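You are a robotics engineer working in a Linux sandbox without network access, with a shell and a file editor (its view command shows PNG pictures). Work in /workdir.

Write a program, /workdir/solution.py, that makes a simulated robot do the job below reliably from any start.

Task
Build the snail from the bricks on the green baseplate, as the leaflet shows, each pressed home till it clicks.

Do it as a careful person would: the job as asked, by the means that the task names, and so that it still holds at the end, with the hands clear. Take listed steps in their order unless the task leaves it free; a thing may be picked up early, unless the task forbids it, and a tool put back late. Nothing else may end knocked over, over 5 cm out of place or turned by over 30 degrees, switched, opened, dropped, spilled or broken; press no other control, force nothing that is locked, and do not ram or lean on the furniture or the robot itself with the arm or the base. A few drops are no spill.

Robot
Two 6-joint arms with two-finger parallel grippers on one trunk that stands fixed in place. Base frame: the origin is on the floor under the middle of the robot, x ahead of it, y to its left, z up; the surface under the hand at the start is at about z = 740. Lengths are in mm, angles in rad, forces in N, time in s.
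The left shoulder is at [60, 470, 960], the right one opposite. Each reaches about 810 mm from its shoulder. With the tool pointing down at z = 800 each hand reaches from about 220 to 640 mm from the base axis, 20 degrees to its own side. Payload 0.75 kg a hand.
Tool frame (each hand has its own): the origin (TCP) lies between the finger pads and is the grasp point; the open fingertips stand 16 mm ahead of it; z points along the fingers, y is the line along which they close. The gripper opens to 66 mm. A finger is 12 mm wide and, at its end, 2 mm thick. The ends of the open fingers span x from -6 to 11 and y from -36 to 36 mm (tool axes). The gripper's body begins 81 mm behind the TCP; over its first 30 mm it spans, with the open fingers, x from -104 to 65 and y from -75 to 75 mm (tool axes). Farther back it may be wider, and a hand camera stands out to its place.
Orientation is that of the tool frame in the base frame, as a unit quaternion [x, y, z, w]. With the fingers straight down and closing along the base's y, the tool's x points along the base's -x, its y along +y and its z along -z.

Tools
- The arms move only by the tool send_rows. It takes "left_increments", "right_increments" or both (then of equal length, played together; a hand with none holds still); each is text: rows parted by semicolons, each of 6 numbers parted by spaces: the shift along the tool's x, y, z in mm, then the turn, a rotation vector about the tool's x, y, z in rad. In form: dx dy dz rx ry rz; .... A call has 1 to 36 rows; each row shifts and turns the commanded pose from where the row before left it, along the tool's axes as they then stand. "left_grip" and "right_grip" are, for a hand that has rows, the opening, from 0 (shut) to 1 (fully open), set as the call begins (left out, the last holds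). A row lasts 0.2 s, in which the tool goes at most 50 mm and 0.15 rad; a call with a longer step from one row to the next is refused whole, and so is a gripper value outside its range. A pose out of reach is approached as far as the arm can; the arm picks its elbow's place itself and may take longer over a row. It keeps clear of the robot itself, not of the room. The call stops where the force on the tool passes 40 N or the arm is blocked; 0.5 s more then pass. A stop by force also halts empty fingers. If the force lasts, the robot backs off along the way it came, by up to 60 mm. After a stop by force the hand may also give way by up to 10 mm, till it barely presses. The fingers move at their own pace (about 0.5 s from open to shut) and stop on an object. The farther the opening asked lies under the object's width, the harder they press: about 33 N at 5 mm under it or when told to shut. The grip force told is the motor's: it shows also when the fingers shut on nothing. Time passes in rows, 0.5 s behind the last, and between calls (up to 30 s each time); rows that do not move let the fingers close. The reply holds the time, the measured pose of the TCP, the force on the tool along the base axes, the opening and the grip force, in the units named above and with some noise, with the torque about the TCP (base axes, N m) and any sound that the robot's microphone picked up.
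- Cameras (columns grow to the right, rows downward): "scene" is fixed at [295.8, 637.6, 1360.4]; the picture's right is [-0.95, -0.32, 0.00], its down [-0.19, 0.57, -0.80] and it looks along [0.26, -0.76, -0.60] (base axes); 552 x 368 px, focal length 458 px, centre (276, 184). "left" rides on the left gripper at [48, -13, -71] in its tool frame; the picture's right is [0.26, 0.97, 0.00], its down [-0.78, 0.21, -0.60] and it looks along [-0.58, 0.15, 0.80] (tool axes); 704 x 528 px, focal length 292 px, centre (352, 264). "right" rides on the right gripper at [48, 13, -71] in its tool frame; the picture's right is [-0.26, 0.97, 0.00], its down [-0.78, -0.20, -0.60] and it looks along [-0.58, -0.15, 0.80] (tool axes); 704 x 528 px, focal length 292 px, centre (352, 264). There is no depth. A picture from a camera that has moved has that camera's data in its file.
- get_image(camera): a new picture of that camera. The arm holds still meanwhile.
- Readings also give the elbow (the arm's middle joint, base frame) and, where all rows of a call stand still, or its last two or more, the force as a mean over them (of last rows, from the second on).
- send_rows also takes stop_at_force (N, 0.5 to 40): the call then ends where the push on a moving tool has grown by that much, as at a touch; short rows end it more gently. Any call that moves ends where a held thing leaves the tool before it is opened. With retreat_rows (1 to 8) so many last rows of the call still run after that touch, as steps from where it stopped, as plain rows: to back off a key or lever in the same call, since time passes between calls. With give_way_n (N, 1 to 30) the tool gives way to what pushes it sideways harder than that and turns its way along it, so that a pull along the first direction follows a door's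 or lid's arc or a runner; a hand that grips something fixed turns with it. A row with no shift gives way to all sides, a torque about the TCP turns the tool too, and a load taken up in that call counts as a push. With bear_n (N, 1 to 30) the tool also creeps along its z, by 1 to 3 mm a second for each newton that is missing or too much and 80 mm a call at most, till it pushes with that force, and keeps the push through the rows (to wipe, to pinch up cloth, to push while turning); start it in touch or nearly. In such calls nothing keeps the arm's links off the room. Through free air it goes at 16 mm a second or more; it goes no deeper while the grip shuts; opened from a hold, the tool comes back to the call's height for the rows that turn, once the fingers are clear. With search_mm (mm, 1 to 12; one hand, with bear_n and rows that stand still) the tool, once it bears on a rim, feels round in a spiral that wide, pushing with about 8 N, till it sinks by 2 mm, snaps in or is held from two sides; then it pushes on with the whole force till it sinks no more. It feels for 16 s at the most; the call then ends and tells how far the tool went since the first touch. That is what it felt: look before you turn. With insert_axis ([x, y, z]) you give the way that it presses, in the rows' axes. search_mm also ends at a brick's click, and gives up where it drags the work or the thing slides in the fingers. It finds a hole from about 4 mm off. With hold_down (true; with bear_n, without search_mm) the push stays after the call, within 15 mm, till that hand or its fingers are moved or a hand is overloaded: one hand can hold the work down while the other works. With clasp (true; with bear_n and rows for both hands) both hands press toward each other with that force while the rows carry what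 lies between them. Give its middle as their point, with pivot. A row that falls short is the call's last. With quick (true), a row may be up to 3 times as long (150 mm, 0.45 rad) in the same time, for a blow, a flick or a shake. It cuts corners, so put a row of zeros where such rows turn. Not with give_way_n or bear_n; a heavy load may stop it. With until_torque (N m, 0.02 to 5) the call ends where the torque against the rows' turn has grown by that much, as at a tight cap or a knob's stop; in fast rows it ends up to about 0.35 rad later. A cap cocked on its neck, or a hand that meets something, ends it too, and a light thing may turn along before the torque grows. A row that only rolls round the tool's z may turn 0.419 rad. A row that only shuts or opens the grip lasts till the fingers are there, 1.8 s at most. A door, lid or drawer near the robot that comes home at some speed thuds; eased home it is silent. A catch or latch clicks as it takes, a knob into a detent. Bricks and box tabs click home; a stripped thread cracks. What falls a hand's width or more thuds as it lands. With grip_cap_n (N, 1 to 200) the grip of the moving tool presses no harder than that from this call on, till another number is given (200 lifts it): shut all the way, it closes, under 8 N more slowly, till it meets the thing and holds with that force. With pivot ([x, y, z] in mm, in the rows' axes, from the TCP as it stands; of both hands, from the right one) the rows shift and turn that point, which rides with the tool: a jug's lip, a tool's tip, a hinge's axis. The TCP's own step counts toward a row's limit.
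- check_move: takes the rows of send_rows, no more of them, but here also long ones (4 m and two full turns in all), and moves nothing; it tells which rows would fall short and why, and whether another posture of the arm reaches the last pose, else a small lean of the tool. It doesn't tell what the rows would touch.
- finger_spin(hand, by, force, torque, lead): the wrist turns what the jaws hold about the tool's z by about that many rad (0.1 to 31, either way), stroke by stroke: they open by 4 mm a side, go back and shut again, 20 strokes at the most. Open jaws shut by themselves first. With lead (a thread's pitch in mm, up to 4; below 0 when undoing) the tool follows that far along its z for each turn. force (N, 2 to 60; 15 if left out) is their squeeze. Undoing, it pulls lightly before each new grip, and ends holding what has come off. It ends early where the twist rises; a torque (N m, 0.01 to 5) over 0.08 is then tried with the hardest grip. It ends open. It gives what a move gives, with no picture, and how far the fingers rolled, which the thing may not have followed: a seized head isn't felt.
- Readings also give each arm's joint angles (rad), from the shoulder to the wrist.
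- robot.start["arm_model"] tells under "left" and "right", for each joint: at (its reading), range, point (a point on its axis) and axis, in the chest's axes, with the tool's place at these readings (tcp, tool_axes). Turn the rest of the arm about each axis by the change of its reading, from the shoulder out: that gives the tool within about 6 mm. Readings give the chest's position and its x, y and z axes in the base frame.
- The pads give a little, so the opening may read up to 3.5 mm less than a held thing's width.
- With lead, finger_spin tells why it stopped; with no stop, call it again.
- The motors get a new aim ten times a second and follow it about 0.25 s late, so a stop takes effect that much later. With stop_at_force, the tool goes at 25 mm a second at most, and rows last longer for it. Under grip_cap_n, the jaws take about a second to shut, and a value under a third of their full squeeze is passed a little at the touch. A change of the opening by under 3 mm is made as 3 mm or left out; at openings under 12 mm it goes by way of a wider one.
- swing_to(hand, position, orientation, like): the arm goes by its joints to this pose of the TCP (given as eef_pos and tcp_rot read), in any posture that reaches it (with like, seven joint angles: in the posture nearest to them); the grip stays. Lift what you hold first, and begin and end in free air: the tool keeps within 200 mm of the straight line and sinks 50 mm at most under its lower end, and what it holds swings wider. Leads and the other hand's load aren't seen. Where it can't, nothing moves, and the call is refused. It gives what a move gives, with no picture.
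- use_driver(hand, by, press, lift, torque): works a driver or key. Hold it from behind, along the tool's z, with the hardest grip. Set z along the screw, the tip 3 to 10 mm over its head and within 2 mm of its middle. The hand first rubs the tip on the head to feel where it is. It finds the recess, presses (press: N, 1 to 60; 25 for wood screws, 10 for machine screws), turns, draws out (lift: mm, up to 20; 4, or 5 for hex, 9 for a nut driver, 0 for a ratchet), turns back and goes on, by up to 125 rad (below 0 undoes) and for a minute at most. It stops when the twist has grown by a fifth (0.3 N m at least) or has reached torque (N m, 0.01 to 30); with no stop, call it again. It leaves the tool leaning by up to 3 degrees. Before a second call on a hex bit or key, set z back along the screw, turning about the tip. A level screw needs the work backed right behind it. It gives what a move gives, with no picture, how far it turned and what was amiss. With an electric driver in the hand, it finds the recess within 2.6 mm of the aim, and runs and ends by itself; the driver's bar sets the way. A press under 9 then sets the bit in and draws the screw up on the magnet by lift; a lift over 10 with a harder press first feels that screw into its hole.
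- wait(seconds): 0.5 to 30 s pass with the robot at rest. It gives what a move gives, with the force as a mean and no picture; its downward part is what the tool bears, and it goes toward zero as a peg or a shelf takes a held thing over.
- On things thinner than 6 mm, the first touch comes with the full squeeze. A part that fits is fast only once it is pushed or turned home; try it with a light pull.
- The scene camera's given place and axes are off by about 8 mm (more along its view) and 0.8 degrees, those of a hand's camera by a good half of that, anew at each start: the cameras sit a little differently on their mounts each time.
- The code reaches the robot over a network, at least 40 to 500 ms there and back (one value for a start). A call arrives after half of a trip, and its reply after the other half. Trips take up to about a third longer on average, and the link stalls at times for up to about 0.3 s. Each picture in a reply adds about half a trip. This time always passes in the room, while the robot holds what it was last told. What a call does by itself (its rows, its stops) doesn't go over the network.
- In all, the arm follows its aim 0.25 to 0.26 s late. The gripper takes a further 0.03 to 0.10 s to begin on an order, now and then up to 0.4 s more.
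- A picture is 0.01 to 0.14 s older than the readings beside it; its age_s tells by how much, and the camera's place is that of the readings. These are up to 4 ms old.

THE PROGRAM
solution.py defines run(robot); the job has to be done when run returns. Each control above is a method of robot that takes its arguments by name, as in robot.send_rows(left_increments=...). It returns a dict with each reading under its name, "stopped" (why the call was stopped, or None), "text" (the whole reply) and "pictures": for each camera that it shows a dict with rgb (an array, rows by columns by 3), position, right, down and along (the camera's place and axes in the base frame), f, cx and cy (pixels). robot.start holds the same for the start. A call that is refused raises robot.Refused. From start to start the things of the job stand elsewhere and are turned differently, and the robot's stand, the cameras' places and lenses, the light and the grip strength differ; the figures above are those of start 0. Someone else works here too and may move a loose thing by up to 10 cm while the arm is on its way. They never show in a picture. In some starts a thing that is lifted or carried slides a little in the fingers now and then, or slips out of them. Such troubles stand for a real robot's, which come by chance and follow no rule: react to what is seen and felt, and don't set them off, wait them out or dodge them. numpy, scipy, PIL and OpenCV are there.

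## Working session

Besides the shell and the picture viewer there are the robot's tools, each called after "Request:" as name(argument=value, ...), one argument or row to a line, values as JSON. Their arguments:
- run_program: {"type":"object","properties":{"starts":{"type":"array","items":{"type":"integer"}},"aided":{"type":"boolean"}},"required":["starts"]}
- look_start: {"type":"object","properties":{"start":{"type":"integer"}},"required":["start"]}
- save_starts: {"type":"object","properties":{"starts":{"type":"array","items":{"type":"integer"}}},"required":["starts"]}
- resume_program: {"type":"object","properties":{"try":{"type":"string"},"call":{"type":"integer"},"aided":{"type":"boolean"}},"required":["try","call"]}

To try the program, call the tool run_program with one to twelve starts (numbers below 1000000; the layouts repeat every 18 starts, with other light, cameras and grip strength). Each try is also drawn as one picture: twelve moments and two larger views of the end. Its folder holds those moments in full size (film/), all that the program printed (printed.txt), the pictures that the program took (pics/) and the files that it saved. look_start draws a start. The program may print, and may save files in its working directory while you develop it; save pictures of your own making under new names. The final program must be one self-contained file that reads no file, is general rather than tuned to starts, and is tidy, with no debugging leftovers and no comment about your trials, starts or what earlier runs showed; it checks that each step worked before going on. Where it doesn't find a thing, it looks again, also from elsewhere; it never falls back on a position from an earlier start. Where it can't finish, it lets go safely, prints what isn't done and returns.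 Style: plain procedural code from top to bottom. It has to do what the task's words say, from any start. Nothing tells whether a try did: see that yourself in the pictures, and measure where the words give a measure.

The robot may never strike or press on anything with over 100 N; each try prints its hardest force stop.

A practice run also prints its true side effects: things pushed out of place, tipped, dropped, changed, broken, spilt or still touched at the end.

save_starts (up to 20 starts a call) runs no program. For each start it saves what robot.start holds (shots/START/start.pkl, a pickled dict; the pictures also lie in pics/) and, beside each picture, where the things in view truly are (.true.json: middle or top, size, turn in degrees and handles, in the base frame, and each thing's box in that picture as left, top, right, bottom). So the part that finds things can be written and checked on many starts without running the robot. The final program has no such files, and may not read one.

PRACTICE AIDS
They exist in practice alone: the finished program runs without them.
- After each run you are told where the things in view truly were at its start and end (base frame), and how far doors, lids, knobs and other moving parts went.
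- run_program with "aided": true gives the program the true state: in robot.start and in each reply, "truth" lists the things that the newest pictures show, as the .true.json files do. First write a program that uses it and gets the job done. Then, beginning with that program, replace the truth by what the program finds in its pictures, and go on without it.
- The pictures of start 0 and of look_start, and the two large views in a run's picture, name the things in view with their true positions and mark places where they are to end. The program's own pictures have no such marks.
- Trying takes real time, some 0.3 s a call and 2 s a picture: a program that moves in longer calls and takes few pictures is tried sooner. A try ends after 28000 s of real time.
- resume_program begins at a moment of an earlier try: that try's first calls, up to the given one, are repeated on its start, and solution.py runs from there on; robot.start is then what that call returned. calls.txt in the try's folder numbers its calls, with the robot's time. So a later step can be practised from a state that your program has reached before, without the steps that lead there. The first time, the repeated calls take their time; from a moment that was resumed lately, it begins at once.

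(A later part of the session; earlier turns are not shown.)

View /workdir/v/a.jpg

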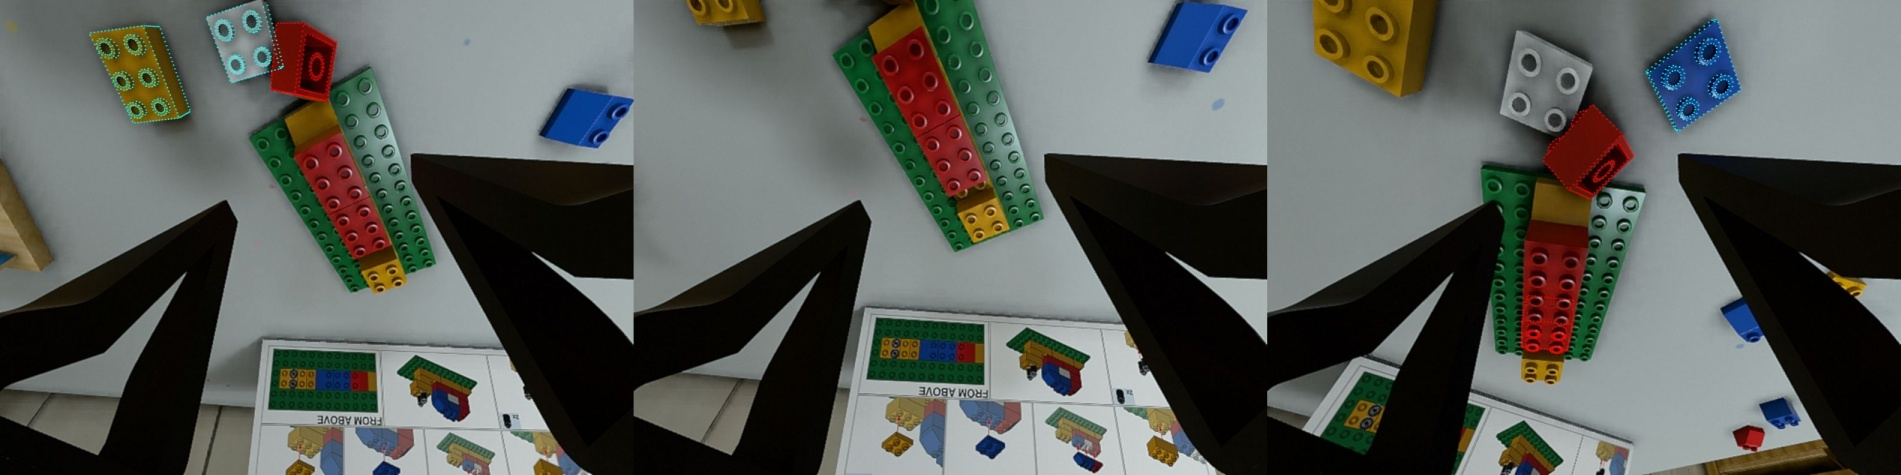

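```bash
cd /workdir && wc -l p1_model.py p2_sight.py p3_arm.py p4_job.py && cat p1_model.py
```

```text
  320 p1_model.py
  404 p2_sight.py
  290 p3_arm.py
  993 p4_job.py
 2007 total
"""Build the brick snail on the green baseplate.

Both hand cameras survey the table. The right hand draws the baseplate to where it
reaches all of it, and builds; the left hand passes it the bricks that lie too far.
Bricks are found by fitting their edges in the pictures. Each is set on its studs,
looked at, pressed till it clicks and looked at again.

Poses are 4 x 4 matrices; lengths are in mm, angles in rad and forces in N.
"""
import itertools
import re

import cv2
import numpy as np
from numpy.linalg import inv, norm
from scipy.optimize import least_squares
from scipy.spatial.transform import Rotation

# ---------------------------------------------------------------- the job

TABLE = 740.0
PITCH, BRICK, THIN, PLAY = 16.0, 19.2, 6.4, 0.25
STUD_RADIUS, STUD_BORE, STUD_HEIGHT = 4.53, 3.0, 4.12
ROUND_RADIUS, SLOPE_LIP = 7.55, 7.0
WALL, TUBE_RADIUS, TUBE_BORE = 2.9, 6.6, 4.9

# Studs along, studs across and height.
SIZES = {
    'base': (12, 6, THIN), '2x4': (4, 2, BRICK), '2x3': (3, 2, BRICK),
    '2x2': (2, 2, BRICK), 'slope': (2, 2, BRICK), 'plate': (2, 2, THIN),
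    'round': (1, 1, BRICK),
}

COLOURS = ('yellow', 'red', 'blue', 'black', 'white')

# The leaflet's order: colour, kind, the column and row of the piece's middle, its
# height over the baseplate, and whether it is turned round to slope to the tail.
LEAFLET = [
    ('yellow', 'slope', 0.5, 2.5, 0, True),
    ('yellow', '2x4', 3.5, 2.5, 0, False),
    ('yellow', '2x4', 7.5, 2.5, 0, False),
    ('red', '2x3', 2, 2.5, BRICK, False),
    ('red', '2x3', 5, 2.5, BRICK, False),
    ('yellow', '2x2', 8.5, 2.5, BRICK, False),
    ('red', '2x2', 1.5, 2.5, 2 * BRICK, False),
    ('white', '2x2', 3.5, 2.5, 2 * BRICK, False),
    ('blue', '2x2', 5.5, 2.5, 2 * BRICK, False),
    ('yellow', '2x3', 9, 2.5, 2 * BRICK, False),
    ('red', 'slope', 1.5, 2.5, 3 * BRICK, True),
    ('blue', '2x2', 3.5, 2.5, 3 * BRICK, False),
    ('blue', 'slope', 5.5, 2.5, 3 * BRICK, False),
    ('blue', 'plate', 3.5, 2.5, 4 * BRICK, False),
    ('yellow', 'plate', 9.5, 2.5, 3 * BRICK, False),
    ('black', 'round', 9, 3, 3 * BRICK + THIN, False),
    ('black', 'round', 9, 2, 3 * BRICK + THIN, False),
]

# ---------------------------------------------------------------- the hand

TIP = 16.0
FINGER_CORNERS = np.array([[7, -34.4, TIP], [7, 34.4, TIP]])
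# Sections of a finger in tool axes: z, x from and to, and y from and to beyond the opening.
FINGER = np.array([[TIP, -6, 7, 0.8, 3], [-39, -14, 18, 3, 25], [-54, -16, 31, 6, 36],
                   [-75, -20, 31, 10, 40]])
# What a joint's aim leads it by at rest, and what friction adds either way.
SAG = np.array([0.7, -25, -8, 0, 6, 2]) / 1000
FRICTION = np.array([2.8, 19, 6, 2.7, 4.3, 2.8]) / 1000
# Stiffness of the shoulder and the elbow, in N mm per rad.
SHOULDER_STIFFNESS, ELBOW_STIFFNESS = 220e3, 315e3

# All that is known of the robot and the table.
world = {}


class Setback(Exception):
    """A step did not work; the job is taken up again from what is then seen."""


# ---------------------------------------------------------------- poses

SAME = np.eye(4)


def frame(rotation=SAME[:3, :3], position=(0, 0, 0)):
    pose = np.eye(4)
    pose[:3, :3] = rotation
    pose[:3, 3] = position
    return pose


def turn(vector):
    return Rotation.from_rotvec(vector).as_matrix()


def flat(x, y, z, yaw=0.0):
    return frame(turn([0, 0, yaw]), [x, y, z])


def moved(step):
    """The pose made of a shift and a rotation vector."""
    return frame(turn(step[3:]), step[:3])


def step_of(pose):
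    return np.r_[pose[:3, 3], Rotation.from_matrix(pose[:3, :3]).as_rotvec()]


def gap(start, end):
    """Shift and rotation vector from one pose to another, in base axes."""
    return step_of(frame(end[:3, :3] @ start[:3, :3].T, end[:3, 3] - start[:3, 3]))


def apply(pose, points):
    return points @ pose[:3, :3].T + pose[:3, 3]


def raised(pose, height):
    return flat(0, 0, height) @ pose


def yaw_of(pose):
    return np.arctan2(pose[1, 0], pose[0, 0])


def levelled(pose):
    return flat(*pose[:3, 3], yaw_of(pose))


def wrapped(angle):
    return (angle + np.pi) % (2 * np.pi) - np.pi


def pointing(position, yaw, lean=0.0):
    """A tool that points down, or forward by lean, with its camera facing along yaw."""
    return frame(turn([0, 0, yaw]) @ turn([0, -lean, 0]) @ np.diag([-1, 1, -1]), position)


def span(reach, step):
    count = round(reach / step)
    return np.arange(-count, count + 1) * step


def grid(xs, ys, zs=(0,), angles=(0,), axis=2):
    """All combinations of these shifts and of turns about one axis, as poses."""
    x, y, z, angle = (values.ravel() for values in np.meshgrid(xs, ys, zs, angles))
    poses = np.tile(SAME, (len(x), 1, 1))
    i, j = (axis + 1) % 3, (axis + 2) % 3
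    poses[:, i, i] = poses[:, j, j] = np.cos(angle)
    poses[:, j, i], poses[:, i, j] = np.sin(angle), -np.sin(angle)
    poses[:, :3, 3] = np.c_[x, y, z]
    return poses


# ---------------------------------------------------------------- shapes

def rings(centres, radius, count):
    """Points on level circles, with their tangents and outward directions."""
    angle = (np.arange(count) + 0.5) * 2 * np.pi / count
    outward = np.tile(np.c_[np.cos(angle), np.sin(angle), 0 * angle], (len(centres), 1))
    points = np.repeat(centres, count, axis=0) + radius * outward
    return points, np.cross([0, 0, 1], outward), outward


def resting(hull, rotation):
    """The pose in which a piece, turned so, lies over a point of a level floor."""
    low, high = (hull @ rotation.T).min(0), (hull @ rotation.T).max(0)
    return frame(rotation, -np.r_[(low + high)[:2] / 2, low[2]])


def fallen_poses(kind, hull, alike):
    """The ways in which a piece can lie other than upright: on another face, or leaning."""
    side, end, over = turn([[np.pi / 2, 0, 0], [0, -np.pi / 2, 0], [0, np.pi, 0]])
    rotations = {'round': [side], '2x2': [side, over], 'plate': [side, over],
                 'slope': [side, side.T, end, turn([0, 2.44, 0])]}.get(kind, [side, end, over])
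    for tilt, yaw in itertools.product((0.35, 0.75, 2.4, 2.8), np.arange(0, 6.2 / alike, np.pi / 2)):
        rotations.append(turn([0, tilt, 0]) @ turn([0, 0, yaw]))
    return [resting(hull, rotation) for rotation in rotations]


def make_shape(kind):
    """Faces, edges and studs of a piece, from the middle of its underside."""
    columns, rows, height = SIZES[kind]
    a, b = columns * PITCH / 2 - PLAY, rows * PITCH / 2 - PLAY
    if kind == 'round':
        a = b = ROUND_RADIUS
    studs = np.array([[(i - (columns - 1) / 2) * PITCH, (j - (rows - 1) / 2) * PITCH, height]
                      for i in range(1 if kind == 'slope' else columns) for j in range(rows)])
    front = [(a, 0, SLOPE_LIP), (0, 0, height)] if kind == 'slope' else [(a, 0, height)]
    profile = np.array([(-a, 0, 0), (a, 0, 0), *front, (-a, 0, height)])
    following = np.roll(profile, -1, axis=0)
    normals = np.cross([0, 1, 0], following - profile)
    normals /= norm(normals, axis=1)[:, None]
    planes = np.r_[np.c_[normals, (normals * profile).sum(1)], [[0, 1, 0, b], [0, -1, 0, b]]]
    side, count, edges = np.array([0, b, 0]), len(profile), []
    for i, (here, there) in enumerate(zip(profile, following)):
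        edges += [(here - side, here + side, i, (i - 1) % count),
                  (here + side, there + side, i, count),
                  (here - side, there - side, i, count + 1)]
    hollow = np.array([[1, 1, 0], [1, -1, 0], [-1, -1, 0], [-1, 1, 0]]) * [a - WALL, b - WALL, 0]
    tubes = grid((np.arange(columns - 1) - (columns - 2) / 2) * PITCH, [0])[:, :3, 3]
    corners = np.r_[profile + side, profile - side]
    if kind == 'round':
        corners = rings(np.array([[0, 0, 0], [0, 0, height]]), a, 12)[0]
    hull = np.r_[corners, rings(studs + [0, 0, STUD_HEIGHT], STUD_RADIUS, 8)[0]]
    alike = {'slope': 1, 'round': 12}.get(kind, 4 if a == b else 2)
    return dict(kind=kind, a=a, b=b, height=height, top=height + STUD_HEIGHT, studs=studs,
                hollow=hollow, tubes=tubes, planes=planes, edges=edges, hull=hull, alike=alike,
                fallen=fallen_poses(kind, hull, alike), radius=norm(corners[:, :2], axis=1).max())


SHAPES = {kind: make_shape(kind) for kind in SIZES}
PIECES = [dict(colour=colour, shape=SHAPES[kind],
               place=flat((column - 5.5) * PITCH, (row - 2.5) * PITCH, THIN + level, np.pi * back))
          for colour, kind, column, row, level, back in LEAFLET]


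def alike_poses(shape, pose):
    """The poses in which a piece looks the same."""
    return [pose @ flat(0, 0, 0, 2 * np.pi * k / shape['alike']) for k in range(shape['alike'])]


def distance_to(shape, pose, points):
    """From each point to the box round a piece; below zero inside it."""
    middle = np.array([0, 0, shape['top'] / 2])
    beyond = np.abs(apply(inv(pose), points) - middle) - [shape['a'], shape['b'], middle[2]]
    return norm(beyond.clip(0), axis=1) + beyond.max(1).clip(None, 0)


def outline(shape, eye):
    """Points on the edges that face the eye, and the edges' directions."""
    points, tangents = [], []
    edge_on = abs(eye[2] - shape['height'] / 2) < 0.4 * norm(eye)

    def add_line(start, end):
        length = norm(end - start)
        count = max(2, int(length / 2))
        points.append(start + np.outer((np.arange(count) + 0.5) / count, end - start))
        tangents.append(np.tile((end - start) / length, (count, 1)))

    def add_rings(centres, radius, count, near_half=False):
        point, tangent, outward = rings(centres, radius, count)
        keep = ((eye - point) * outward).sum(1) > (0 if near_half else -np.inf)
        points.append(point[keep])
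        tangents.append(tangent[keep])

    def add_flanks(centre, radius, height):
        x, y, _ = eye - centre
        spread = np.arccos(min(1, radius / np.hypot(x, y)))
        for angle in np.arctan2(y, x) + np.array([-spread, spread]):
            foot = centre + radius * np.array([np.cos(angle), np.sin(angle), 0])
            add_line(foot, foot + [0, 0, height])

    if shape['kind'] == 'round':
        add_rings(shape['studs'], ROUND_RADIUS, 16 if edge_on else 32)
        add_rings(np.zeros((1, 3)), ROUND_RADIUS, 16 if edge_on else 32, near_half=eye[2] > 0)
        add_flanks(np.zeros(3), ROUND_RADIUS, shape['height'])
    else:
        facing = shape['planes'][:, :3] @ eye > shape['planes'][:, 3]
        for start, end, i, j in shape['edges']:
            if facing[i] or facing[j]:
                add_line(start, end)
        if facing[0] and not edge_on:
            for i, corner in enumerate(shape['hollow']):
                add_line(shape['hollow'][i - 1], corner)
            for radius in (TUBE_RADIUS, TUBE_BORE):
                add_rings(shape['tubes'], radius, 20)
    if edge_on:
        add_rings(shape['studs'] + [0, 0, STUD_HEIGHT], STUD_RADIUS, 6)
        for stud in shape['studs']:
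            add_flanks(stud, STUD_RADIUS, STUD_HEIGHT)
    else:
        for radius in (STUD_RADIUS, STUD_BORE):
            add_rings(shape['studs'] + [0, 0, STUD_HEIGHT], radius, 16)
        add_rings(shape['studs'], STUD_RADIUS, 16, near_half=True)
    return np.vstack(points), np.vstack(tangents)


def cylinders_hide(feet, radius, height, points, rays):
    offset, rays = points[:, None] - feet, rays[:, None]
    a = (rays[..., :2] ** 2).sum(-1) + 1e-9
    b = (offset[..., :2] * rays[..., :2]).sum(-1)
    root = np.sqrt((b * b - a * ((offset[..., :2] ** 2).sum(-1) - (radius - 0.05) ** 2)).clip(0))
    low, high = -offset[..., 2] / rays[..., 2], (height - 0.05 - offset[..., 2]) / rays[..., 2]
    enter = np.maximum((-b - root) / a, np.minimum(low, high)).clip(0)
    leave = np.minimum((-b + root) / a, np.maximum(low, high)).clip(None, 1)
    return (leave > enter).any(1)


def hides(shape, points, eye):
    """Which of the points the piece hides from the eye; all in the piece's axes."""
    rays = eye - points
    if shape['kind'] == 'round':
        hidden = cylinders_hide(np.zeros((1, 3)), ROUND_RADIUS, shape['height'], points, rays)
    else:
        normals = shape['planes'][:, :3].T
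        rate = rays @ normals
        crossing = (shape['planes'][:, 3] - 0.05 - points @ normals) / (rate + 1e-9)
        enter = np.where(rate < 0, crossing, 0).max(1).clip(0)
        hidden = enter < np.where(rate >= 0, crossing, 1).min(1).clip(None, 1)
    return hidden | cylinders_hide(shape['studs'], STUD_RADIUS, STUD_HEIGHT, points, rays)


def finger_section(section, width, side):
    z, back, front, inner, outer = section
    return [[x, side * (width / 2 + y), z] for x in (back, (back + front) / 2, front)
            for y in (inner, outer)]


def hand_points(width):
    """Points on the fingers, the camera and the gripper's body, in tool axes."""
    points = []
    for z in (TIP, 10, 4, -3, -10, -20, -30, -42, -54, -68):
        section = [np.interp(-z, -FINGER[:, 0], column) for column in FINGER.T]
        points += finger_section(section, width, 1) + finger_section(section, width, -1)
    camera = grid([30, 50, 72], span(36, 18), [-60])[:, :3, 3]
    body = grid(np.linspace(-104, 65, 9), span(75, 25), [-81])[:, :3, 3]
    wrist = rings(np.array([[0, 0, -180]]), 35, 6)[0]
    return np.r_[points, camera, body, wrist]
```

```bash
cd /workdir && cat p2_sight.py
```

```text
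# ---------------------------------------------------------------- pictures

def camera_pose(picture):
    u, _, vt = np.linalg.svd(np.c_[picture['right'], picture['down'], picture['along']])
    return frame(u @ vt, picture['position'])


def blur(image, sigma):
    return cv2.GaussianBlur(image, (0, 0), sigma)


def morph(mask, operation, size):
    disc = cv2.getStructuringElement(cv2.MORPH_ELLIPSE, (size, size))
    return cv2.morphologyEx(mask.astype(np.uint8), operation, disc) > 0


def make_view(picture):
    """A picture with its gradients; the root evens out edges in light and shade."""
    image = blur(np.sqrt(picture['rgb'].astype(np.float32) + 8) * 16, 0.7)
    return dict(rgb=picture['rgb'], image=image, f=picture['f'],
                centre=np.array([picture['cx'], picture['cy']]) - 0.5)


def gradients(image):
    return cv2.Sobel(image, -1, 1, 0) / 8, cv2.Sobel(image, -1, 0, 1) / 8


def project(view, points):
    """Pixels of points given in the camera's axes."""
    return view['f'] * points[:, :2] / points[:, 2:].clip(3) + view['centre']


def pixels(view, points):
    """Pixel indices of points in the base frame, and which of them are in sight."""
    local = apply(inv(view['pose']), points)
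    uv = project(view, local)
    seen = (local[:, 2] > 20) & (uv > 4).all(1) & (uv < np.array(view['mask'].shape[::-1]) - 5).all(1)
    u, v = np.where(seen[:, None], uv, 0).round().astype(int).T
    return (v, u), seen & ~view['mask'][v, u]


def on_plane(view, uv, pose, z):
    """Where the pixels' rays meet the plane at height z in the axes of pose."""
    camera = inv(pose) @ view['pose']
    rays = np.c_[(uv - view['centre']) / view['f'], np.ones(len(uv))] @ camera[:3, :3].T
    return camera[:3, 3] + rays * (z - camera[2, 3]) / rays[:, 2:].clip(None, -0.02)


def seen_from_above(view, image, corner, scale, size):
    """The image as it falls on the level plane through corner; zero where it is hidden."""
    lens = np.r_[np.c_[view['f'] * np.eye(2), view['centre']], [[0, 0, 1]]]
    plane = np.c_[SAME[:, :2] / scale, np.r_[corner, 1]]
    matrix = lens @ inv(view['pose'])[:3] @ plane
    flags = cv2.INTER_LINEAR | cv2.WARP_INVERSE_MAP
    j, i = np.mgrid[:size[1], :size[0]]
    seen = cv2.warpPerspective(np.float32(~view['mask']), matrix, size, flags=flags) > 0.99
    seen &= matrix[2, 0] * i + matrix[2, 1] * j + matrix[2, 2] > 20
    return cv2.warpPerspective(np.float32(image), matrix, size, flags=flags), seen


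def covered_by(view, points):
    """The pixels in the hull of points given in the camera's axes."""
    mask = np.zeros(view['rgb'].shape[:2], np.uint8)
    uv = project(view, points).round().clip(-4000, 4000).astype(np.int32)
    cv2.fillConvexPoly(mask, cv2.convexHull(uv), 1)
    return mask > 0


def silhouette(view, shape, pose):
    return covered_by(view, apply(inv(view['pose']) @ pose, shape['hull']))


def finger_mask(view, mount, margin):
    mask = np.zeros(view['rgb'].shape[:2], bool)
    for side in (-1, 1):
        sections = [finger_section(section, view['width'], side) for section in FINGER]
        for lower, upper in zip(sections, sections[1:]):
            mask |= covered_by(view, apply(inv(mount), np.array(lower + upper)))
    return morph(mask, cv2.MORPH_DILATE, 2 * margin + 1)


def finger_corners(views, mount):
    """Pixels of the open fingertips, which are all that stays dark in every view."""
    brightest = np.max([view['rgb'].max(2) for view in views], axis=0)
    found = []
    for corner in FINGER_CORNERS:
        onward = corner + [1, -np.sign(corner[1]), 0]
        near, far = project(views[0], apply(inv(mount), np.array([corner, onward])))
        u0, v0 = near.astype(int) - 50
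        patch = cv2.resize(brightest[v0:v0 + 100, u0:u0 + 100], None, fx=3, fy=3,
                           interpolation=cv2.INTER_CUBIC)
        level, _ = cv2.threshold(patch, 0, 1, cv2.THRESH_OTSU)
        dark = morph(patch < level, cv2.MORPH_OPEN, 3)
        v, u = np.nonzero(largest_part(dark))
        uv = (np.c_[u, v] + 0.5) / 3 - 0.5 + [u0, v0]
        found.append(uv[np.argmax(uv @ (far - near))])
    return np.array(found)


def largest_part(mask):
    count, labels, stats, _ = cv2.connectedComponentsWithStats(mask.astype(np.uint8), connectivity=4)
    return labels == 1 + np.argmax(stats[1:, cv2.CC_STAT_AREA]) if count > 1 else mask


def surfaces(view):
    """Masks of the bare table and of each colour, judged against the table's own tint."""
    gx, gy = gradients(view['image'])
    edge = np.sqrt((blur(gx, 0.7) ** 2 + blur(gy, 0.7) ** 2).sum(2))
    rgb, clear = blur(np.float32(view['rgb']), 1) + 4, ~view['mask']
    calm = clear & (edge < 3) & (rgb.max(2) < 1.8 * rgb.min(2)) & (rgb.max(2) > 50)
    table = largest_part(morph(calm, cv2.MORPH_OPEN, 5))
    tint = np.median(rgb[table if table.any() else clear], axis=0)
    hue, saturation, value = cv2.split(cv2.cvtColor(np.float32(rgb / tint), cv2.COLOR_RGB2HSV))
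    black = clear & (value < 0.33) & (saturation < 0.5)
    vivid = clear & ~black & (saturation > 0.2)
    pale = ~morph(vivid | black | ~clear, cv2.MORPH_DILATE, 7)
    white = morph(morph(pale & (edge > 4.5), cv2.MORPH_CLOSE, 13) & pale, cv2.MORPH_OPEN, 13)
    gold = morph(morph(vivid & (hue > 33) & (saturation > 0.66), cv2.MORPH_OPEN, 3), cv2.MORPH_DILATE, 25)
    return dict(table=table & ~vivid, pale=pale, black=black, white=white, gold=gold,
                yellow=vivid & (hue > 15) & (hue < 70), green=vivid & (hue > 80) & (hue < 180),
                blue=vivid & (hue > 190) & (hue < 270), red=vivid & ((hue < 15) | (hue > 300)))


# ---------------------------------------------------------------- fitting shapes to edges

def visible_edges(view, pose, parts, others):
    """Edge points of the parts (shape, place in pose) that nothing hides, and their directions."""
    eye = view['pose'][:3, 3]
    points, tangents = [], []
    for shape, place in parts:
        point, tangent = outline(shape, apply(inv(pose @ place), eye))
        points.append(apply(place, point))
        tangents.append(tangent @ place[:3, :3].T)
    points, tangents = np.vstack(points), np.vstack(tangents)
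    seen = pixels(view, apply(pose, points))[1]
    for shape, where in [*others, *((shape, pose @ place) for shape, place in parts[::-1])]:
        back = inv(where)
        seen[seen] = ~hides(shape, apply(back @ pose, points[seen]), apply(back, eye))
    return points[seen], tangents[seen]


def edge_normals(view, pose, points, tangents):
    """The edge points in the camera's axes, their pixels and the edges' normals there."""
    relative = inv(view['pose']) @ pose
    local = apply(relative, points)
    uv = project(view, local)
    along = project(view, apply(relative, points + 0.1 * tangents)) - uv
    along /= norm(along, axis=1)[:, None] + 1e-9
    return local, uv, np.c_[-along[:, 1], along[:, 0]]


def edge_field(view, sigma):
    """The direction of the picture's edges, as a vector at twice their angle."""
    if sigma not in view:
        gx, gy = gradients(view['image'])
        xx, yy, xy = (blur((a * b).sum(2), sigma) for a, b in ((gx, gx), (gy, gy), (gx, gy)))
        view[sigma] = np.dstack([xx - yy, 2 * xy]) * (~view['mask'] / (xx + yy + 6))[..., None]
    return view[sigma]


def seek(view, pose, parts, moves, others=(), sigma=1.5, most=400):
    """The best of the moves from pose, its match with the edges (-1 to 1) and their number."""
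    points, tangents = visible_edges(view, pose, parts, others)
    count = len(points)
    if count < 20:
        return pose, 0.0, count
    some = np.linspace(0, count - 1, min(count, most)).astype(int)
    nx, ny = edge_normals(view, pose, points[some], tangents[some])[2].T
    wanted = np.float32(np.c_[nx * nx - ny * ny, 2 * nx * ny])
    tried = np.float32(inv(view['pose']) @ pose @ moves)
    local = tried[:, :3, :3] @ np.float32(points[some].T) + tried[:, :3, 3:]
    scale = np.float32(view['f']) / local[:, 2].clip(1)
    u, v = (local[:, k] * scale + np.float32(view['centre'][k]) for k in (0, 1))
    match = (cv2.remap(edge_field(view, sigma), u, v, cv2.INTER_LINEAR) * wanted).sum(2).mean(1)
    return pose @ moves[np.argmax(match)], float(match.max()), count


def rate(view, pose, parts, others=()):
    """How well the parts match at this pose, and the weight of that evidence."""
    _, match, count = seek(view, pose, parts, SAME[None], others, 0.8, 3000)
    return match, (match - 0.35) * count


def edges_nearby(view, uv, normals, reach):
    """Offsets along each normal, with the strength of the edge found at each."""
    offsets = np.arange(-reach - 1, reach + 1.01, 0.5)
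    xy = np.float32(uv[:, None] + normals[:, None] * offsets[:, None])
    profile = cv2.remap(view['image'], xy[..., 0], xy[..., 1], cv2.INTER_CUBIC,
                        borderMode=cv2.BORDER_REPLICATE)
    slope = norm(profile[:, 2:] - profile[:, :-2], axis=2)
    before, here, after = slope[:, :-2], slope[:, 1:-1], slope[:, 2:]
    peak = (here >= before) & (here > after)
    refined = 0.25 * (before - after) / np.minimum(before - 2 * here + after, -1e-6)
    return offsets[2:-2] + refined * peak, here * peak


def fit(view, start, parts, others=(), slack=(3, 0.02), widths=(2.5, 1.5, 1, 0.8)):
    """Draw the parts onto the picture's edges. Returns the pose and its information matrix."""
    pose, information = start, np.zeros((6, 6))
    prior = np.diag(np.repeat(slack, 3) ** -2.0)
    for width in widths:
        points, tangents = visible_edges(view, pose, parts, others)
        if len(points) < 10:
            break
        for _ in range(2):
            local, uv, normals = edge_normals(view, pose, points, tangents)
            offsets, strength = edges_nearby(view, uv, normals, 2.5 * width + 1)
            push = np.c_[normals, -(normals * local[:, :2]).sum(1) / local[:, 2]]
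            push = view['f'] / local[:, 2:] * push @ (inv(view['pose']) @ pose)[:3, :3]
            jacobian = np.c_[push, np.cross(points, push)]
            strayed, step = step_of(inv(start) @ pose), np.zeros(6)
            for _ in range(4):
                miss = (offsets - (jacobian @ step)[:, None]) / width
                weights = strength ** 2 * np.exp(-0.5 * miss ** 2)
                total = weights.sum(1)
                target = (weights * offsets).sum(1) / (total + 1e-9)
                weighted = jacobian.T * (total / (total + 30) / (8 * width ** 2))
                information = weighted @ jacobian
                step = np.linalg.solve(information + prior, weighted @ target - prior @ strayed)
            pose = pose @ moved(step)
    return pose, information


# ---------------------------------------------------------------- finding the baseplate

def stud_tops(view, z):
    """Points at height z round which the picture shows a stud's ring."""
    scale, size = 1.5, 990
    corner = np.r_[view['pose'][:2, 3] + 100 * view['pose'][:2, 2] - size / scale / 2, z]
    image, seen = seen_from_above(view, view['image'], corner, scale, (size, size))
    gx, gy = gradients(image)
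    xx, yy, xy = (gx * gx).sum(2), (gy * gy).sum(2), (gx * gy).sum(2)
    weight = seen / (xx + yy + 4)
    v, u = np.mgrid[-8:9, -8:9]
    band = np.abs(np.hypot(u, v) / scale - 3.7) < 1.3
    kernel = band / band.sum() * np.exp(2j * np.arctan2(v, u))
    response = (cv2.filter2D((xx - yy) * weight, -1, kernel.real)
                + cv2.filter2D(2 * xy * weight, -1, kernel.imag))
    peaks = seen & (response > 0.25) & (response == cv2.dilate(response, np.ones((15, 15))))
    j, i = np.nonzero(peaks)
    return corner + np.c_[i, j, 0 * i] / scale


def stud_lattice(view, green):
    """The lattice of studs on green: its pose and the cells with a stud; else None."""
    top = SHAPES['base']['top']
    studs = stud_tops(view, TABLE + top)
    index, seen = pixels(view, studs)
    studs = studs[seen & morph(green, cv2.MORPH_DILATE, 15)[index]]
    if len(studs) < 10:
        return None
    apart = (studs[:, None, :2] - studs[:, :2]) @ [1, 1j]
    cross = ((np.abs(np.abs(apart) - PITCH) < 1.8) * np.exp(4j * np.angle(apart))).sum(1)
    order = np.abs((np.abs(apart) < 36) @ cross) * (np.abs(cross) > 2.5)
    if order.max() < 15:
        return None
    seed = flat(*studs[order.argmax(), :2], TABLE, np.angle(cross[order.argmax()]) / 4)
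    uv = project(view, apply(inv(view['pose']), studs))
    units, change = np.array([5, 5, 10, 0.03, 0.03, 0.1]), np.zeros(6)

    def placed(change):
        return on_plane(view, uv, seed @ moved(change * units), top)[:, :2]

    for radius in (26, 40, 60, 90, 130, 220, 220):
        points = placed(change)
        cells = np.round(points / PITCH)
        use = (norm(points - PITCH * cells, axis=1) < 3) & (norm(points, axis=1) < radius)
        change = least_squares(lambda x: np.r_[2 * (placed(x) - PITCH * cells)[use].ravel(), x],
                               change, loss='soft_l1').x
    return seed @ moved(change * units), cells[use].astype(int)


def find_baseplate(view):
    """The baseplate's pose, up to half a turn, if the picture leaves no doubt; else None."""
    surface = surfaces(view)
    found = stud_lattice(view, surface['green'])
    if found is None:
        return None
    lattice, cells = found
    i, j = np.mgrid[-14:15, -14:15]
    evidence = np.zeros(i.size)
    for dx, dy in ((-5, -5), (-5, 5), (5, -5), (5, 5)):
        points = np.c_[i.ravel() * PITCH + dx, j.ravel() * PITCH + dy, np.full(i.size, THIN)]
        index, seen = pixels(view, apply(lattice, points))
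        evidence += seen * (1.0 * surface['green'][index] - surface['pale'][index]) / 4
    evidence = evidence.reshape(i.shape)
    evidence[cells[:, 0] + 14, cells[:, 1] + 14] = 1
    options = sorted((evidence[a:a + n, b:b + m].sum(), a, b, n, m) for n, m in ((12, 6), (6, 12))
                     for a in range(15 - n, 15) for b in range(15 - m, 15))
    score, a, b, n, m = options[-1]
    if score < 15 or score - options[-2][0] < 1:
        return None
    middle = (np.array([a + (n - 1) / 2, b + (m - 1) / 2]) - 14) * PITCH
    return lattice @ flat(*middle, 0, 0 if n > m else np.pi / 2)


def track(view, pose, parts, others=()):
    """The pose of the baseplate and what is built on it, sought near pose, and its match."""
    near = grid(span(9, 1), span(9, 1), angles=span(0.06, 0.015))
    pose = fit(view, seek(view, pose, parts, near, others)[0], parts, others)[0]
    for _ in range(6):
        options = [pose @ flat(x, y, 0) for x, y in
                   ((0, 0), (PITCH, 0), (-PITCH, 0), (0, PITCH), (0, -PITCH))]
        ratings = np.array([rate(view, option, parts, others) for option in options])
        best = ratings[:, 1].argmax()
        if best == 0:
            break
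        pose = fit(view, options[best], parts, others)[0]
    return pose, ratings[best, 0]


# ---------------------------------------------------------------- finding loose bricks

def best_pose(view, shape, lying, foot, reach):
    """The pose of the point under a shape that, lying so, best matches the picture's edges."""
    parts, sigma = [(shape, lying)], 1.5 if norm(foot - view['pose'][:3, 3]) > 200 else 3.0
    shifts, tries = grid(span(reach[0], 2), span(reach[1], 2)), []
    for yaw in np.arange(0, 2 * np.pi / (shape['alike'] if abs(lying[2, 2]) > 0.99 else 1), np.pi / 24):
        spin = flat(0, 0, 0, yaw)
        tries.append(seek(view, flat(*foot) @ spin, parts, spin.T @ shifts @ spin, sigma=sigma, most=200))
    pose = max(tries, key=lambda found: found[1])[0]
    slack = (2, 0.015) if foot[2] == TABLE and lying is SAME else (3, 0.08)
    return fit(view, pose, parts, slack=slack, widths=(2 * sigma, 2, 1.2, 0.8))[0]


def floors_under(view, uv, things):
    """Heights of the table and of the things on which a patch may lie."""
    floors = {TABLE}
    for shape, pose in things:
        point = on_plane(view, uv, pose, shape['top'] + 10).mean(0)
        if pose[2, 2] > 0.99 and (np.abs(point[:2]) < [shape['a'] + 8, shape['b'] + 8]).all():
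            floors.add(round(pose[2, 3] + shape['top']))
    return sorted(floors)


def try_guess(view, blob, ignored, shape, lying, floor):
    """How well a shape that lies so on a floor explains a patch: as a brick, or None."""
    eye, astray = view['pose'][:3, 3], lying is not SAME or floor > TABLE
    tall = apply(lying, shape['hull'])[:, 2].max()
    points = on_plane(view, np.argwhere(blob)[:, ::-1], SAME, floor + max(12, 0.6 * tall))
    reach = (np.ptp(points, axis=0) / 2 - shape['b']).clip(16 if floor > TABLE else 8, 26 if astray else None)
    foot = best_pose(view, shape, lying, np.r_[points.mean(0)[:2], floor], reach)
    pose = foot @ lying
    match, evidence = rate(view, pose, [(shape, SAME)])
    area = silhouette(view, shape, pose) & ~view['mask'] & ~ignored
    filled, explained = (area & blob).sum() / max(1, area.sum()), (area & blob).sum() / blob.sum()
    whole = pixels(view, apply(pose, outline(shape, apply(inv(pose), eye))[0]))[1].mean()
    grounded = 1 - ((foot[2, 3] - floor) / 11) ** 2
    note_guess(shape, lying, floor, foot, match, evidence, filled, whole, explained)
    if match < (0.58 if astray else 0.5) or filled < 0.5 or grounded < 0.4:
        return None
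    return dict(shape=shape, pose=pose if astray else levelled(pose), astray=astray, floor=floor,
                whole=whole, sure=match > 0.78 and explained > 0.85 and grounded > 0.9,
                evidence=evidence * filled ** 2 * grounded * (0.85 if astray else 1))


def identify(view, colour, blob, ignored, fallen, things):
    """The piece that best explains a patch of colour; else None.

    Pieces stand upright on the table, but the fallen shapes may lie anyhow, also on the things.
    """
    uv = np.argwhere(blob)[:, ::-1]
    points = on_plane(view, uv, SAME, TABLE + 12)
    ray = points.mean(0) - view['pose'][:3, 3]
    area = len(uv) * (ray @ view['pose'][:3, 2] / view['f']) ** 2
    if (norm(ray) > min(400, -2 * ray[2]) or np.ptp(points, axis=0).max() > 150
            or area < (70 if colour == 'black' else 300)):
        return None
    kinds = sorted({kind for its_colour, kind, *_ in LEAFLET if its_colour == colour})
    options = [try_guess(view, blob, ignored, SHAPES[kind], SAME, TABLE) for kind in kinds]
    for shape in fallen if norm(ray) < 300 else []:
        for lying, floor in itertools.product([SAME] + shape['fallen'], floors_under(view, uv, things)):
            if (lying is not SAME or floor > TABLE) and not any(option['sure'] for option in options if option):
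                options.append(try_guess(view, blob, ignored, shape, lying, floor))
    best = max(filter(None, options), key=lambda option: option['evidence'], default=None)
    if not best or best['whole'] < (0.9 if best['astray'] else 0.8):
        return None
    cut_off = (morph(blob, cv2.MORPH_DILATE, 5) & view['mask']).any() or blob[0].any() or blob[:, [0, -1]].any()
    return dict(best, colour=colour, grade=best['whole'] ** 4 / norm(ray) / (3 if cut_off else 1))


def find_bricks(view, surface, colour, ignored, fallen, things):
    """The pieces of a colour in the picture, outside the ignored pixels.

    A second round takes up what is left of a patch, or the gold in one that runs into wood.
    """
    found = []
    mask = morph(surface[colour] & ~ignored, cv2.MORPH_CLOSE, 13 if colour in ('black', 'white') else 5)
    for _ in range(2):
        count, labels = cv2.connectedComponents(np.uint8(morph(mask, cv2.MORPH_OPEN, 3)))
        mask = np.zeros_like(mask)
        for blob in (labels == k for k in range(1, count)):
            brick = identify(view, colour, blob, ignored, fallen, things)
            if brick:
                area = morph(silhouette(view, brick['shape'], brick['pose']), cv2.MORPH_DILATE, 7)
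                around = morph(area, cv2.MORPH_DILATE, 25) & ~area & ~view['mask']
                if brick['astray'] or surface['table'][around].sum() > 0.15 * around.sum():
                    found.append(brick)
                mask |= blob & ~area
            elif colour == 'yellow' and surface['gold'][blob].mean() < 0.6:
                mask |= blob & surface['gold']
    return found
```

```bash
cd /workdir && cat p3_arm.py
```

```text
# ---------------------------------------------------------------- the arms

JOINTS = [0, 1, 3, 4, 5, 6]
WAIST, SHOULDER, ELBOW, ROLL, WRIST, SPIN = range(6)


def make_arm(start, name):
    """An arm's state: its chain, joint angles as read and as aimed, and its camera's mount."""
    model, chest = start['arm_model'][name], np.array(start['chest position'])
    at, limits, point, axis = (np.array(model[key], float)[JOINTS]
                               for key in ('at', 'range', 'point', 'axis'))
    u, _, vt = np.linalg.svd(np.array(model['tool_axes']).T)
    arm = dict(name=name, side=1 if name == 'left' else -1, at=at, limits=limits,
               point=point + chest, axis=axis / norm(axis, axis=1)[:, None],
               home=frame(u @ vt, model['tcp'] + chest), error=np.zeros(6), lag=SAG.copy(),
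               way=np.zeros(6), shift=np.zeros(3), held=None, corners=None, parked=False)
    arm['hand_length'] = norm(arm['home'][:3, 3] - arm['point'][WRIST])
    take_reading(arm, start)
    arm['aim'] = arm['q'] + SAG
    mount = inv(forward(arm, arm['q'])[0]) @ camera_pose(start['pictures'][name])
    arm['given_mount'] = arm['mount'] = frame(mount[:3, :3], [48, -13 * arm['side'], -71])
    return arm


def relocate(arm, shift):
    """Move an arm's model, so that both arms agree on where things are."""
    arm['home'] = flat(*shift) @ arm['home']
    for key in ('point', 'position', 'shift'):
        arm[key] = arm[key] + shift


def forward(arm, q):
    """The tool's pose and Jacobian at these joint angles."""
    pose, axes, points = SAME, np.zeros((6, 3)), np.zeros((6, 3))
    for j, rotation in enumerate(turn(arm['axis'] * (q - arm['at'])[:, None])):
        axes[j], points[j] = pose[:3, :3] @ arm['axis'][j], apply(pose, arm['point'][j])
        pose = pose @ frame(rotation, arm['point'][j] - rotation @ arm['point'][j])
    pose = pose @ arm['home']
    return pose, np.r_[np.cross(axes, pose[:3, 3] - points).T, axes.T]


def solve(arm, goal, q):
    """Joint angles near q that give this pose; else None."""
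    for _ in range(30):
        pose, jacobian = forward(arm, q)
        miss = gap(pose, goal)
        if np.abs(miss * [1, 1, 1, 200, 200, 200]).max() < 0.01:
            return q
        step = np.linalg.lstsq(jacobian, miss, rcond=None)[0]
        q = q + step * min(1, 0.4 / np.abs(step).max())
    return None


def tool(arm):
    """Where the tool truly is, going by the calibration."""
    return forward(arm, arm['q'] + arm['error'])[0]


def outward(arm, point):
    """Direction from the shoulder to a point, as an angle about the vertical."""
    return np.arctan2(*(point[:2] - arm['point'][SHOULDER][:2])[::-1])


def stretch(arm, pose):
    """Distance from the shoulder to the wrist."""
    return norm(pose[:3, 3] - arm['hand_length'] * pose[:3, 2] - arm['point'][SHOULDER])


def posture(arm, pose):
    """Joint readings for a pose, elbow up and away from the limits; else None."""
    if stretch(arm, pose) > 598:
        return None
    waist = outward(arm, pose[:3, 3] - arm['hand_length'] * pose[:3, 2])
    spin = wrapped(waist - yaw_of(pose) - np.pi)
    q = solve(arm, pose, np.array([waist, 0.7, 1.2, 0, 1.1, spin]))
    if q is None:
        return None
    q = wrapped(q - arm['error'])
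    free = (q > arm['limits'][:, 0] + 0.04) & (q < arm['limits'][:, 1] - 0.04)
    return q if free.all() and q[WRIST] > 0.2 and abs(q[ROLL]) < 1.5 else None


def within_reach(arm, pose):
    """The pose, drawn toward the shoulder as far as is needed."""
    angle = outward(arm, pose[:3, 3])
    while stretch(arm, pose) > 592 and norm(pose[:2, 3] - arm['point'][SHOULDER][:2]) > 300:
        pose = flat(-3 * np.cos(angle), -3 * np.sin(angle), 0) @ pose
    return pose


def take_reading(arm, reply):
    name = arm['name']
    pose = frame(Rotation.from_quat(reply[name + '_tcp_rot']).as_matrix(),
                 reply[name + '_eef_pos'] + arm['shift'])
    coarse = np.array(reply[name + '_joint angles'])[JOINTS]
    fine = solve(arm, pose, coarse)
    arm.update(q=coarse if fine is None else fine, position=pose[:3, 3],
               width=reply[name + '_gripper_width'])
    listen(reply)


def listen(reply):
    for sound in re.findall(r'\b(click|pop)\b', reply.get('text', '')):
        world['clicked'] = sound == 'click'
        world['popped'] |= sound == 'pop'
    note_reply(reply)


def anchor(arm):
    """Give the aim as a whole pose, since it drifts over many increments."""
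    pose = forward(arm, arm['aim'])[0]
    take_reading(arm, world['robot'].swing_to(
        hand=arm['name'], position=(pose[:3, 3] - arm['shift']).tolist(),
        orientation=Rotation.from_matrix(pose[:3, :3]).as_quat().tolist(),
        like=np.insert(arm['aim'], 2, 0).tolist()))


def send(arm, aims, grip=None, rest=1):
    """Take the arm through these joint aims. Returns False if the move was stopped."""
    rows, last = [], forward(arm, arm['aim'])[0]
    for before, after in zip([arm['aim'], *aims], aims):
        step = step_of(inv(last) @ forward(arm, after)[0])
        count = int(max(norm(step[:3]) / 44, norm(step[3:]) / 0.135)) + 1
        for aim in np.linspace(before, after, count + 1)[1:]:
            pose = forward(arm, aim)[0]
            rows.append(step_of(inv(last) @ pose))
            last = pose
    rows += [np.zeros(6)] * rest
    for first in range(0, len(rows), 36):
        text = '; '.join(' '.join('%.5f' % value for value in row) for row in rows[first:first + 36])
        order = {arm['name'] + '_increments': text}
        if grip is not None:
            order[arm['name'] + '_grip'] = min(1.0, grip / 66)
        reply = world['robot'].send_rows(**order)
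        take_reading(arm, reply)
        if reply['stopped']:
            arm.update(aim=arm['q'].copy(), way=np.zeros(6))
            return False
    if len(aims):
        arm['aim'] = aims[-1].copy()
    return True


def set_grip(arm, width):
    send(arm, [], grip=width, rest=5)


def glide(arm, *goals, step=28, grip=None, touching=False):
    """Move in straight lines through the goals, leading each joint by its sag and friction."""
    start, last, way, aims = arm['q'], arm['q'], arm['way'], []
    for goal in goals:
        end = posture(arm, goal)
        if end is None:
            raise Setback('a pose is out of reach')
        here, there = forward(arm, start)[0][:3, 3], forward(arm, end)[0][:3, 3]
        change = end - start
        turning = np.abs(change[[WAIST, ROLL, SPIN]]).sum() + abs(change[[SHOULDER, ELBOW, WRIST]].sum())
        count = int(max(norm(there - here) / step, turning / 0.12)) + 1
        for share in np.arange(1, count + 1) / count:
            q = start + share * change
            straight = solve(arm, frame(forward(arm, q)[0][:3, :3], here + share * (there - here)), q)
            if straight is not None and straight[ELBOW] > 0.1 and np.abs(straight - q).max() < 0.6:
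                q = straight
            moving = np.abs(q - last) > 0.001
            way, last = np.where(moving, np.sign(q - last), way), np.where(moving, q, last)
            aims.append(q + arm['lag'] + FRICTION * way)
        start = end
    arm.update(way=way, parked=False)
    if not send(arm, aims, grip):
        raise Setback('the arm was stopped')
    if not touching:
        lag = (arm['lag'] + arm['aim'] - arm['q'] - FRICTION * way) / 2
        arm['lag'] = lag.clip(SAG - 0.02, SAG + 0.02)


def swing_shoulder(arm, rise, force=0.0):
    """Raise or lower the tool by the shoulder alone, so that friction holds the other joints."""
    lever = -forward(arm, arm['q'])[1][2, SHOULDER]
    arm['way'][SHOULDER] = -1 if rise > 0 else 1
    aim = arm['aim'].copy()
    aim[SHOULDER] = ((arm['q'] + arm['lag'] + FRICTION * arm['way'])[SHOULDER]
                     - rise / lever + force * lever / SHOULDER_STIFFNESS)
    return send(arm, np.linspace(arm['aim'], aim, 4)[1:], rest=2)


def sink(arm, height):
    """Go on straight down to a height, which is exact while the joints keep their way."""
    pose, q = tool(arm), arm['q'] + arm['error']
    lower = solve(arm, raised(pose, height - pose[2, 3]), q)
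    if lower is None or not send(arm, np.linspace(arm['aim'], arm['aim'] + lower - q, 4)[1:]):
        raise Setback('the arm was stopped')


def ease_off(arm):
    """Stop pushing down, so that the hand does not drop when it opens."""
    aim = arm['aim'].copy()
    aim[SHOULDER] = min(aim[SHOULDER], (arm['q'] + arm['lag'])[SHOULDER])
    send(arm, [aim], rest=2)


def bear(arm, resting, force):
    """Push straight down by this force more than the resting aim does."""
    levers = -forward(arm, arm['q'])[1][2]
    aim = resting.copy()
    aim[SHOULDER] += force * levers[SHOULDER] / SHOULDER_STIFFNESS
    aim[ELBOW] += force * levers[ELBOW] / ELBOW_STIFFNESS
    return send(arm, np.linspace(arm['aim'], aim, 4)[1:], rest=2)


def landing_miss(arm, goal):
    """How far the tool is over the goal, and by what it would miss it if the shoulder sank."""
    pose, jacobian = forward(arm, arm['q'] + arm['error'])
    miss = gap(pose, goal)
    return -miss[2], miss - jacobian[:, SHOULDER] / jacobian[2, SHOULDER] * miss[2]


def nudge(arm, goal, radius):
    """Inch the waist and wrist till the shoulder alone would land the tool on the goal."""
    joints = [WAIST, WRIST, SPIN]
    for count in range(24):
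        height, miss = landing_miss(arm, goal)
        if norm(miss[:2]) + 0.5 * radius * abs(miss[5]) < 0.45 + 0.012 * count or height < 1:
            break
        jacobian = forward(arm, arm['q'] + arm['error'])[1][[0, 1, 5]][:, joints]
        change = np.linalg.solve(jacobian, miss[[0, 1, 5]])
        change *= np.abs(change) * [450, 200, radius] > [0.2, 0.25, 0.15]
        way = np.where(change == 0, arm['way'][joints], np.sign(change))
        aim = arm['aim'].copy()
        aim[joints] += 0.7 * change + 0.5 * FRICTION[joints] * (way - arm['way'][joints])
        arm['way'][joints] = way
        if not send(arm, [aim]):
            raise Setback('the arm was stopped')
    note('nudge', count, 'h', height, 'miss', miss[:2], np.degrees(miss[3:]))


# ---------------------------------------------------------------- the hand cameras

def look(arm):
    """A new picture from the hand's camera, with the camera's pose."""
    reply = world['robot'].get_image(camera=arm['name'])
    listen(reply)
    picture = reply['pictures'][arm['name']]
    rotation = camera_pose(picture)[:3, :3] @ arm['given_mount'][:3, :3].T
    q = solve(arm, frame(rotation, arm['position']), arm['q'])
    if q is not None:
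        arm['q'] = q
    view = dict(make_view(picture), q=arm['q'], width=arm['width'])
    note_look(arm, view)
    return placed_view(arm, view)


def placed_view(arm, view):
    """The view with the pose and the finger mask that the present calibration gives."""
    view['pose'] = forward(arm, view['q'] + arm['error'])[0] @ arm['mount']
    view['mask'] = finger_mask(view, arm['mount'], 18 if arm['mount'] is arm['given_mount'] else 3)
    return view


def calibrate(arm, sightings):
    """Fit the joints' errors and the camera's mount to the fingertips and to sightings
    (view, pose in the camera's axes, information) of the resting baseplate.

    Returns the baseplate's pose, or None if the sightings disagree.
    """
    first = sightings[0][0]['pose'] @ sightings[0][1]
    spread = np.r_[0.005, 0.012, 0.012, 0.025, 0.025, 0.08, 5, 5, 7, [0.007] * 3, 100, 100, 3, 1]
    floor = np.diag([0.4] * 3 + [0.002] * 3) ** 2
    weights = [np.linalg.cholesky(inv(30 * inv(information) + floor)).T
               for _, _, information in sightings]

    def model(x):
        x = x * spread
        base = flat(first[0, 3] + x[12], first[1, 3] + x[13], TABLE + x[14], yaw_of(first) + x[15])
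        return x[:6], moved(x[6:12]) @ arm['given_mount'], base

    def misses(x):
        error, mount, base = model(x)
        tips = project(sightings[0][0], apply(inv(mount), FINGER_CORNERS)) - arm['corners']
        return np.concatenate([x, tips.ravel()] + [
            weight @ step_of(inv(forward(arm, view['q'] + error)[0] @ mount @ local) @ base)
            for (view, local, _), weight in zip(sightings, weights)])

    result = least_squares(misses, np.zeros(16), loss='soft_l1')
    note('calibrate', arm['name'], len(sightings), 'cost', result.cost, np.degrees(result.x[:6] * spread[:6]), result.x[6:9] * spread[6:9], model(result.x)[2][:3, 3])
    if result.cost > 15 + 2.5 * len(sightings):
        return None
    arm['error'], arm['mount'], base = model(result.x)
    return base
```

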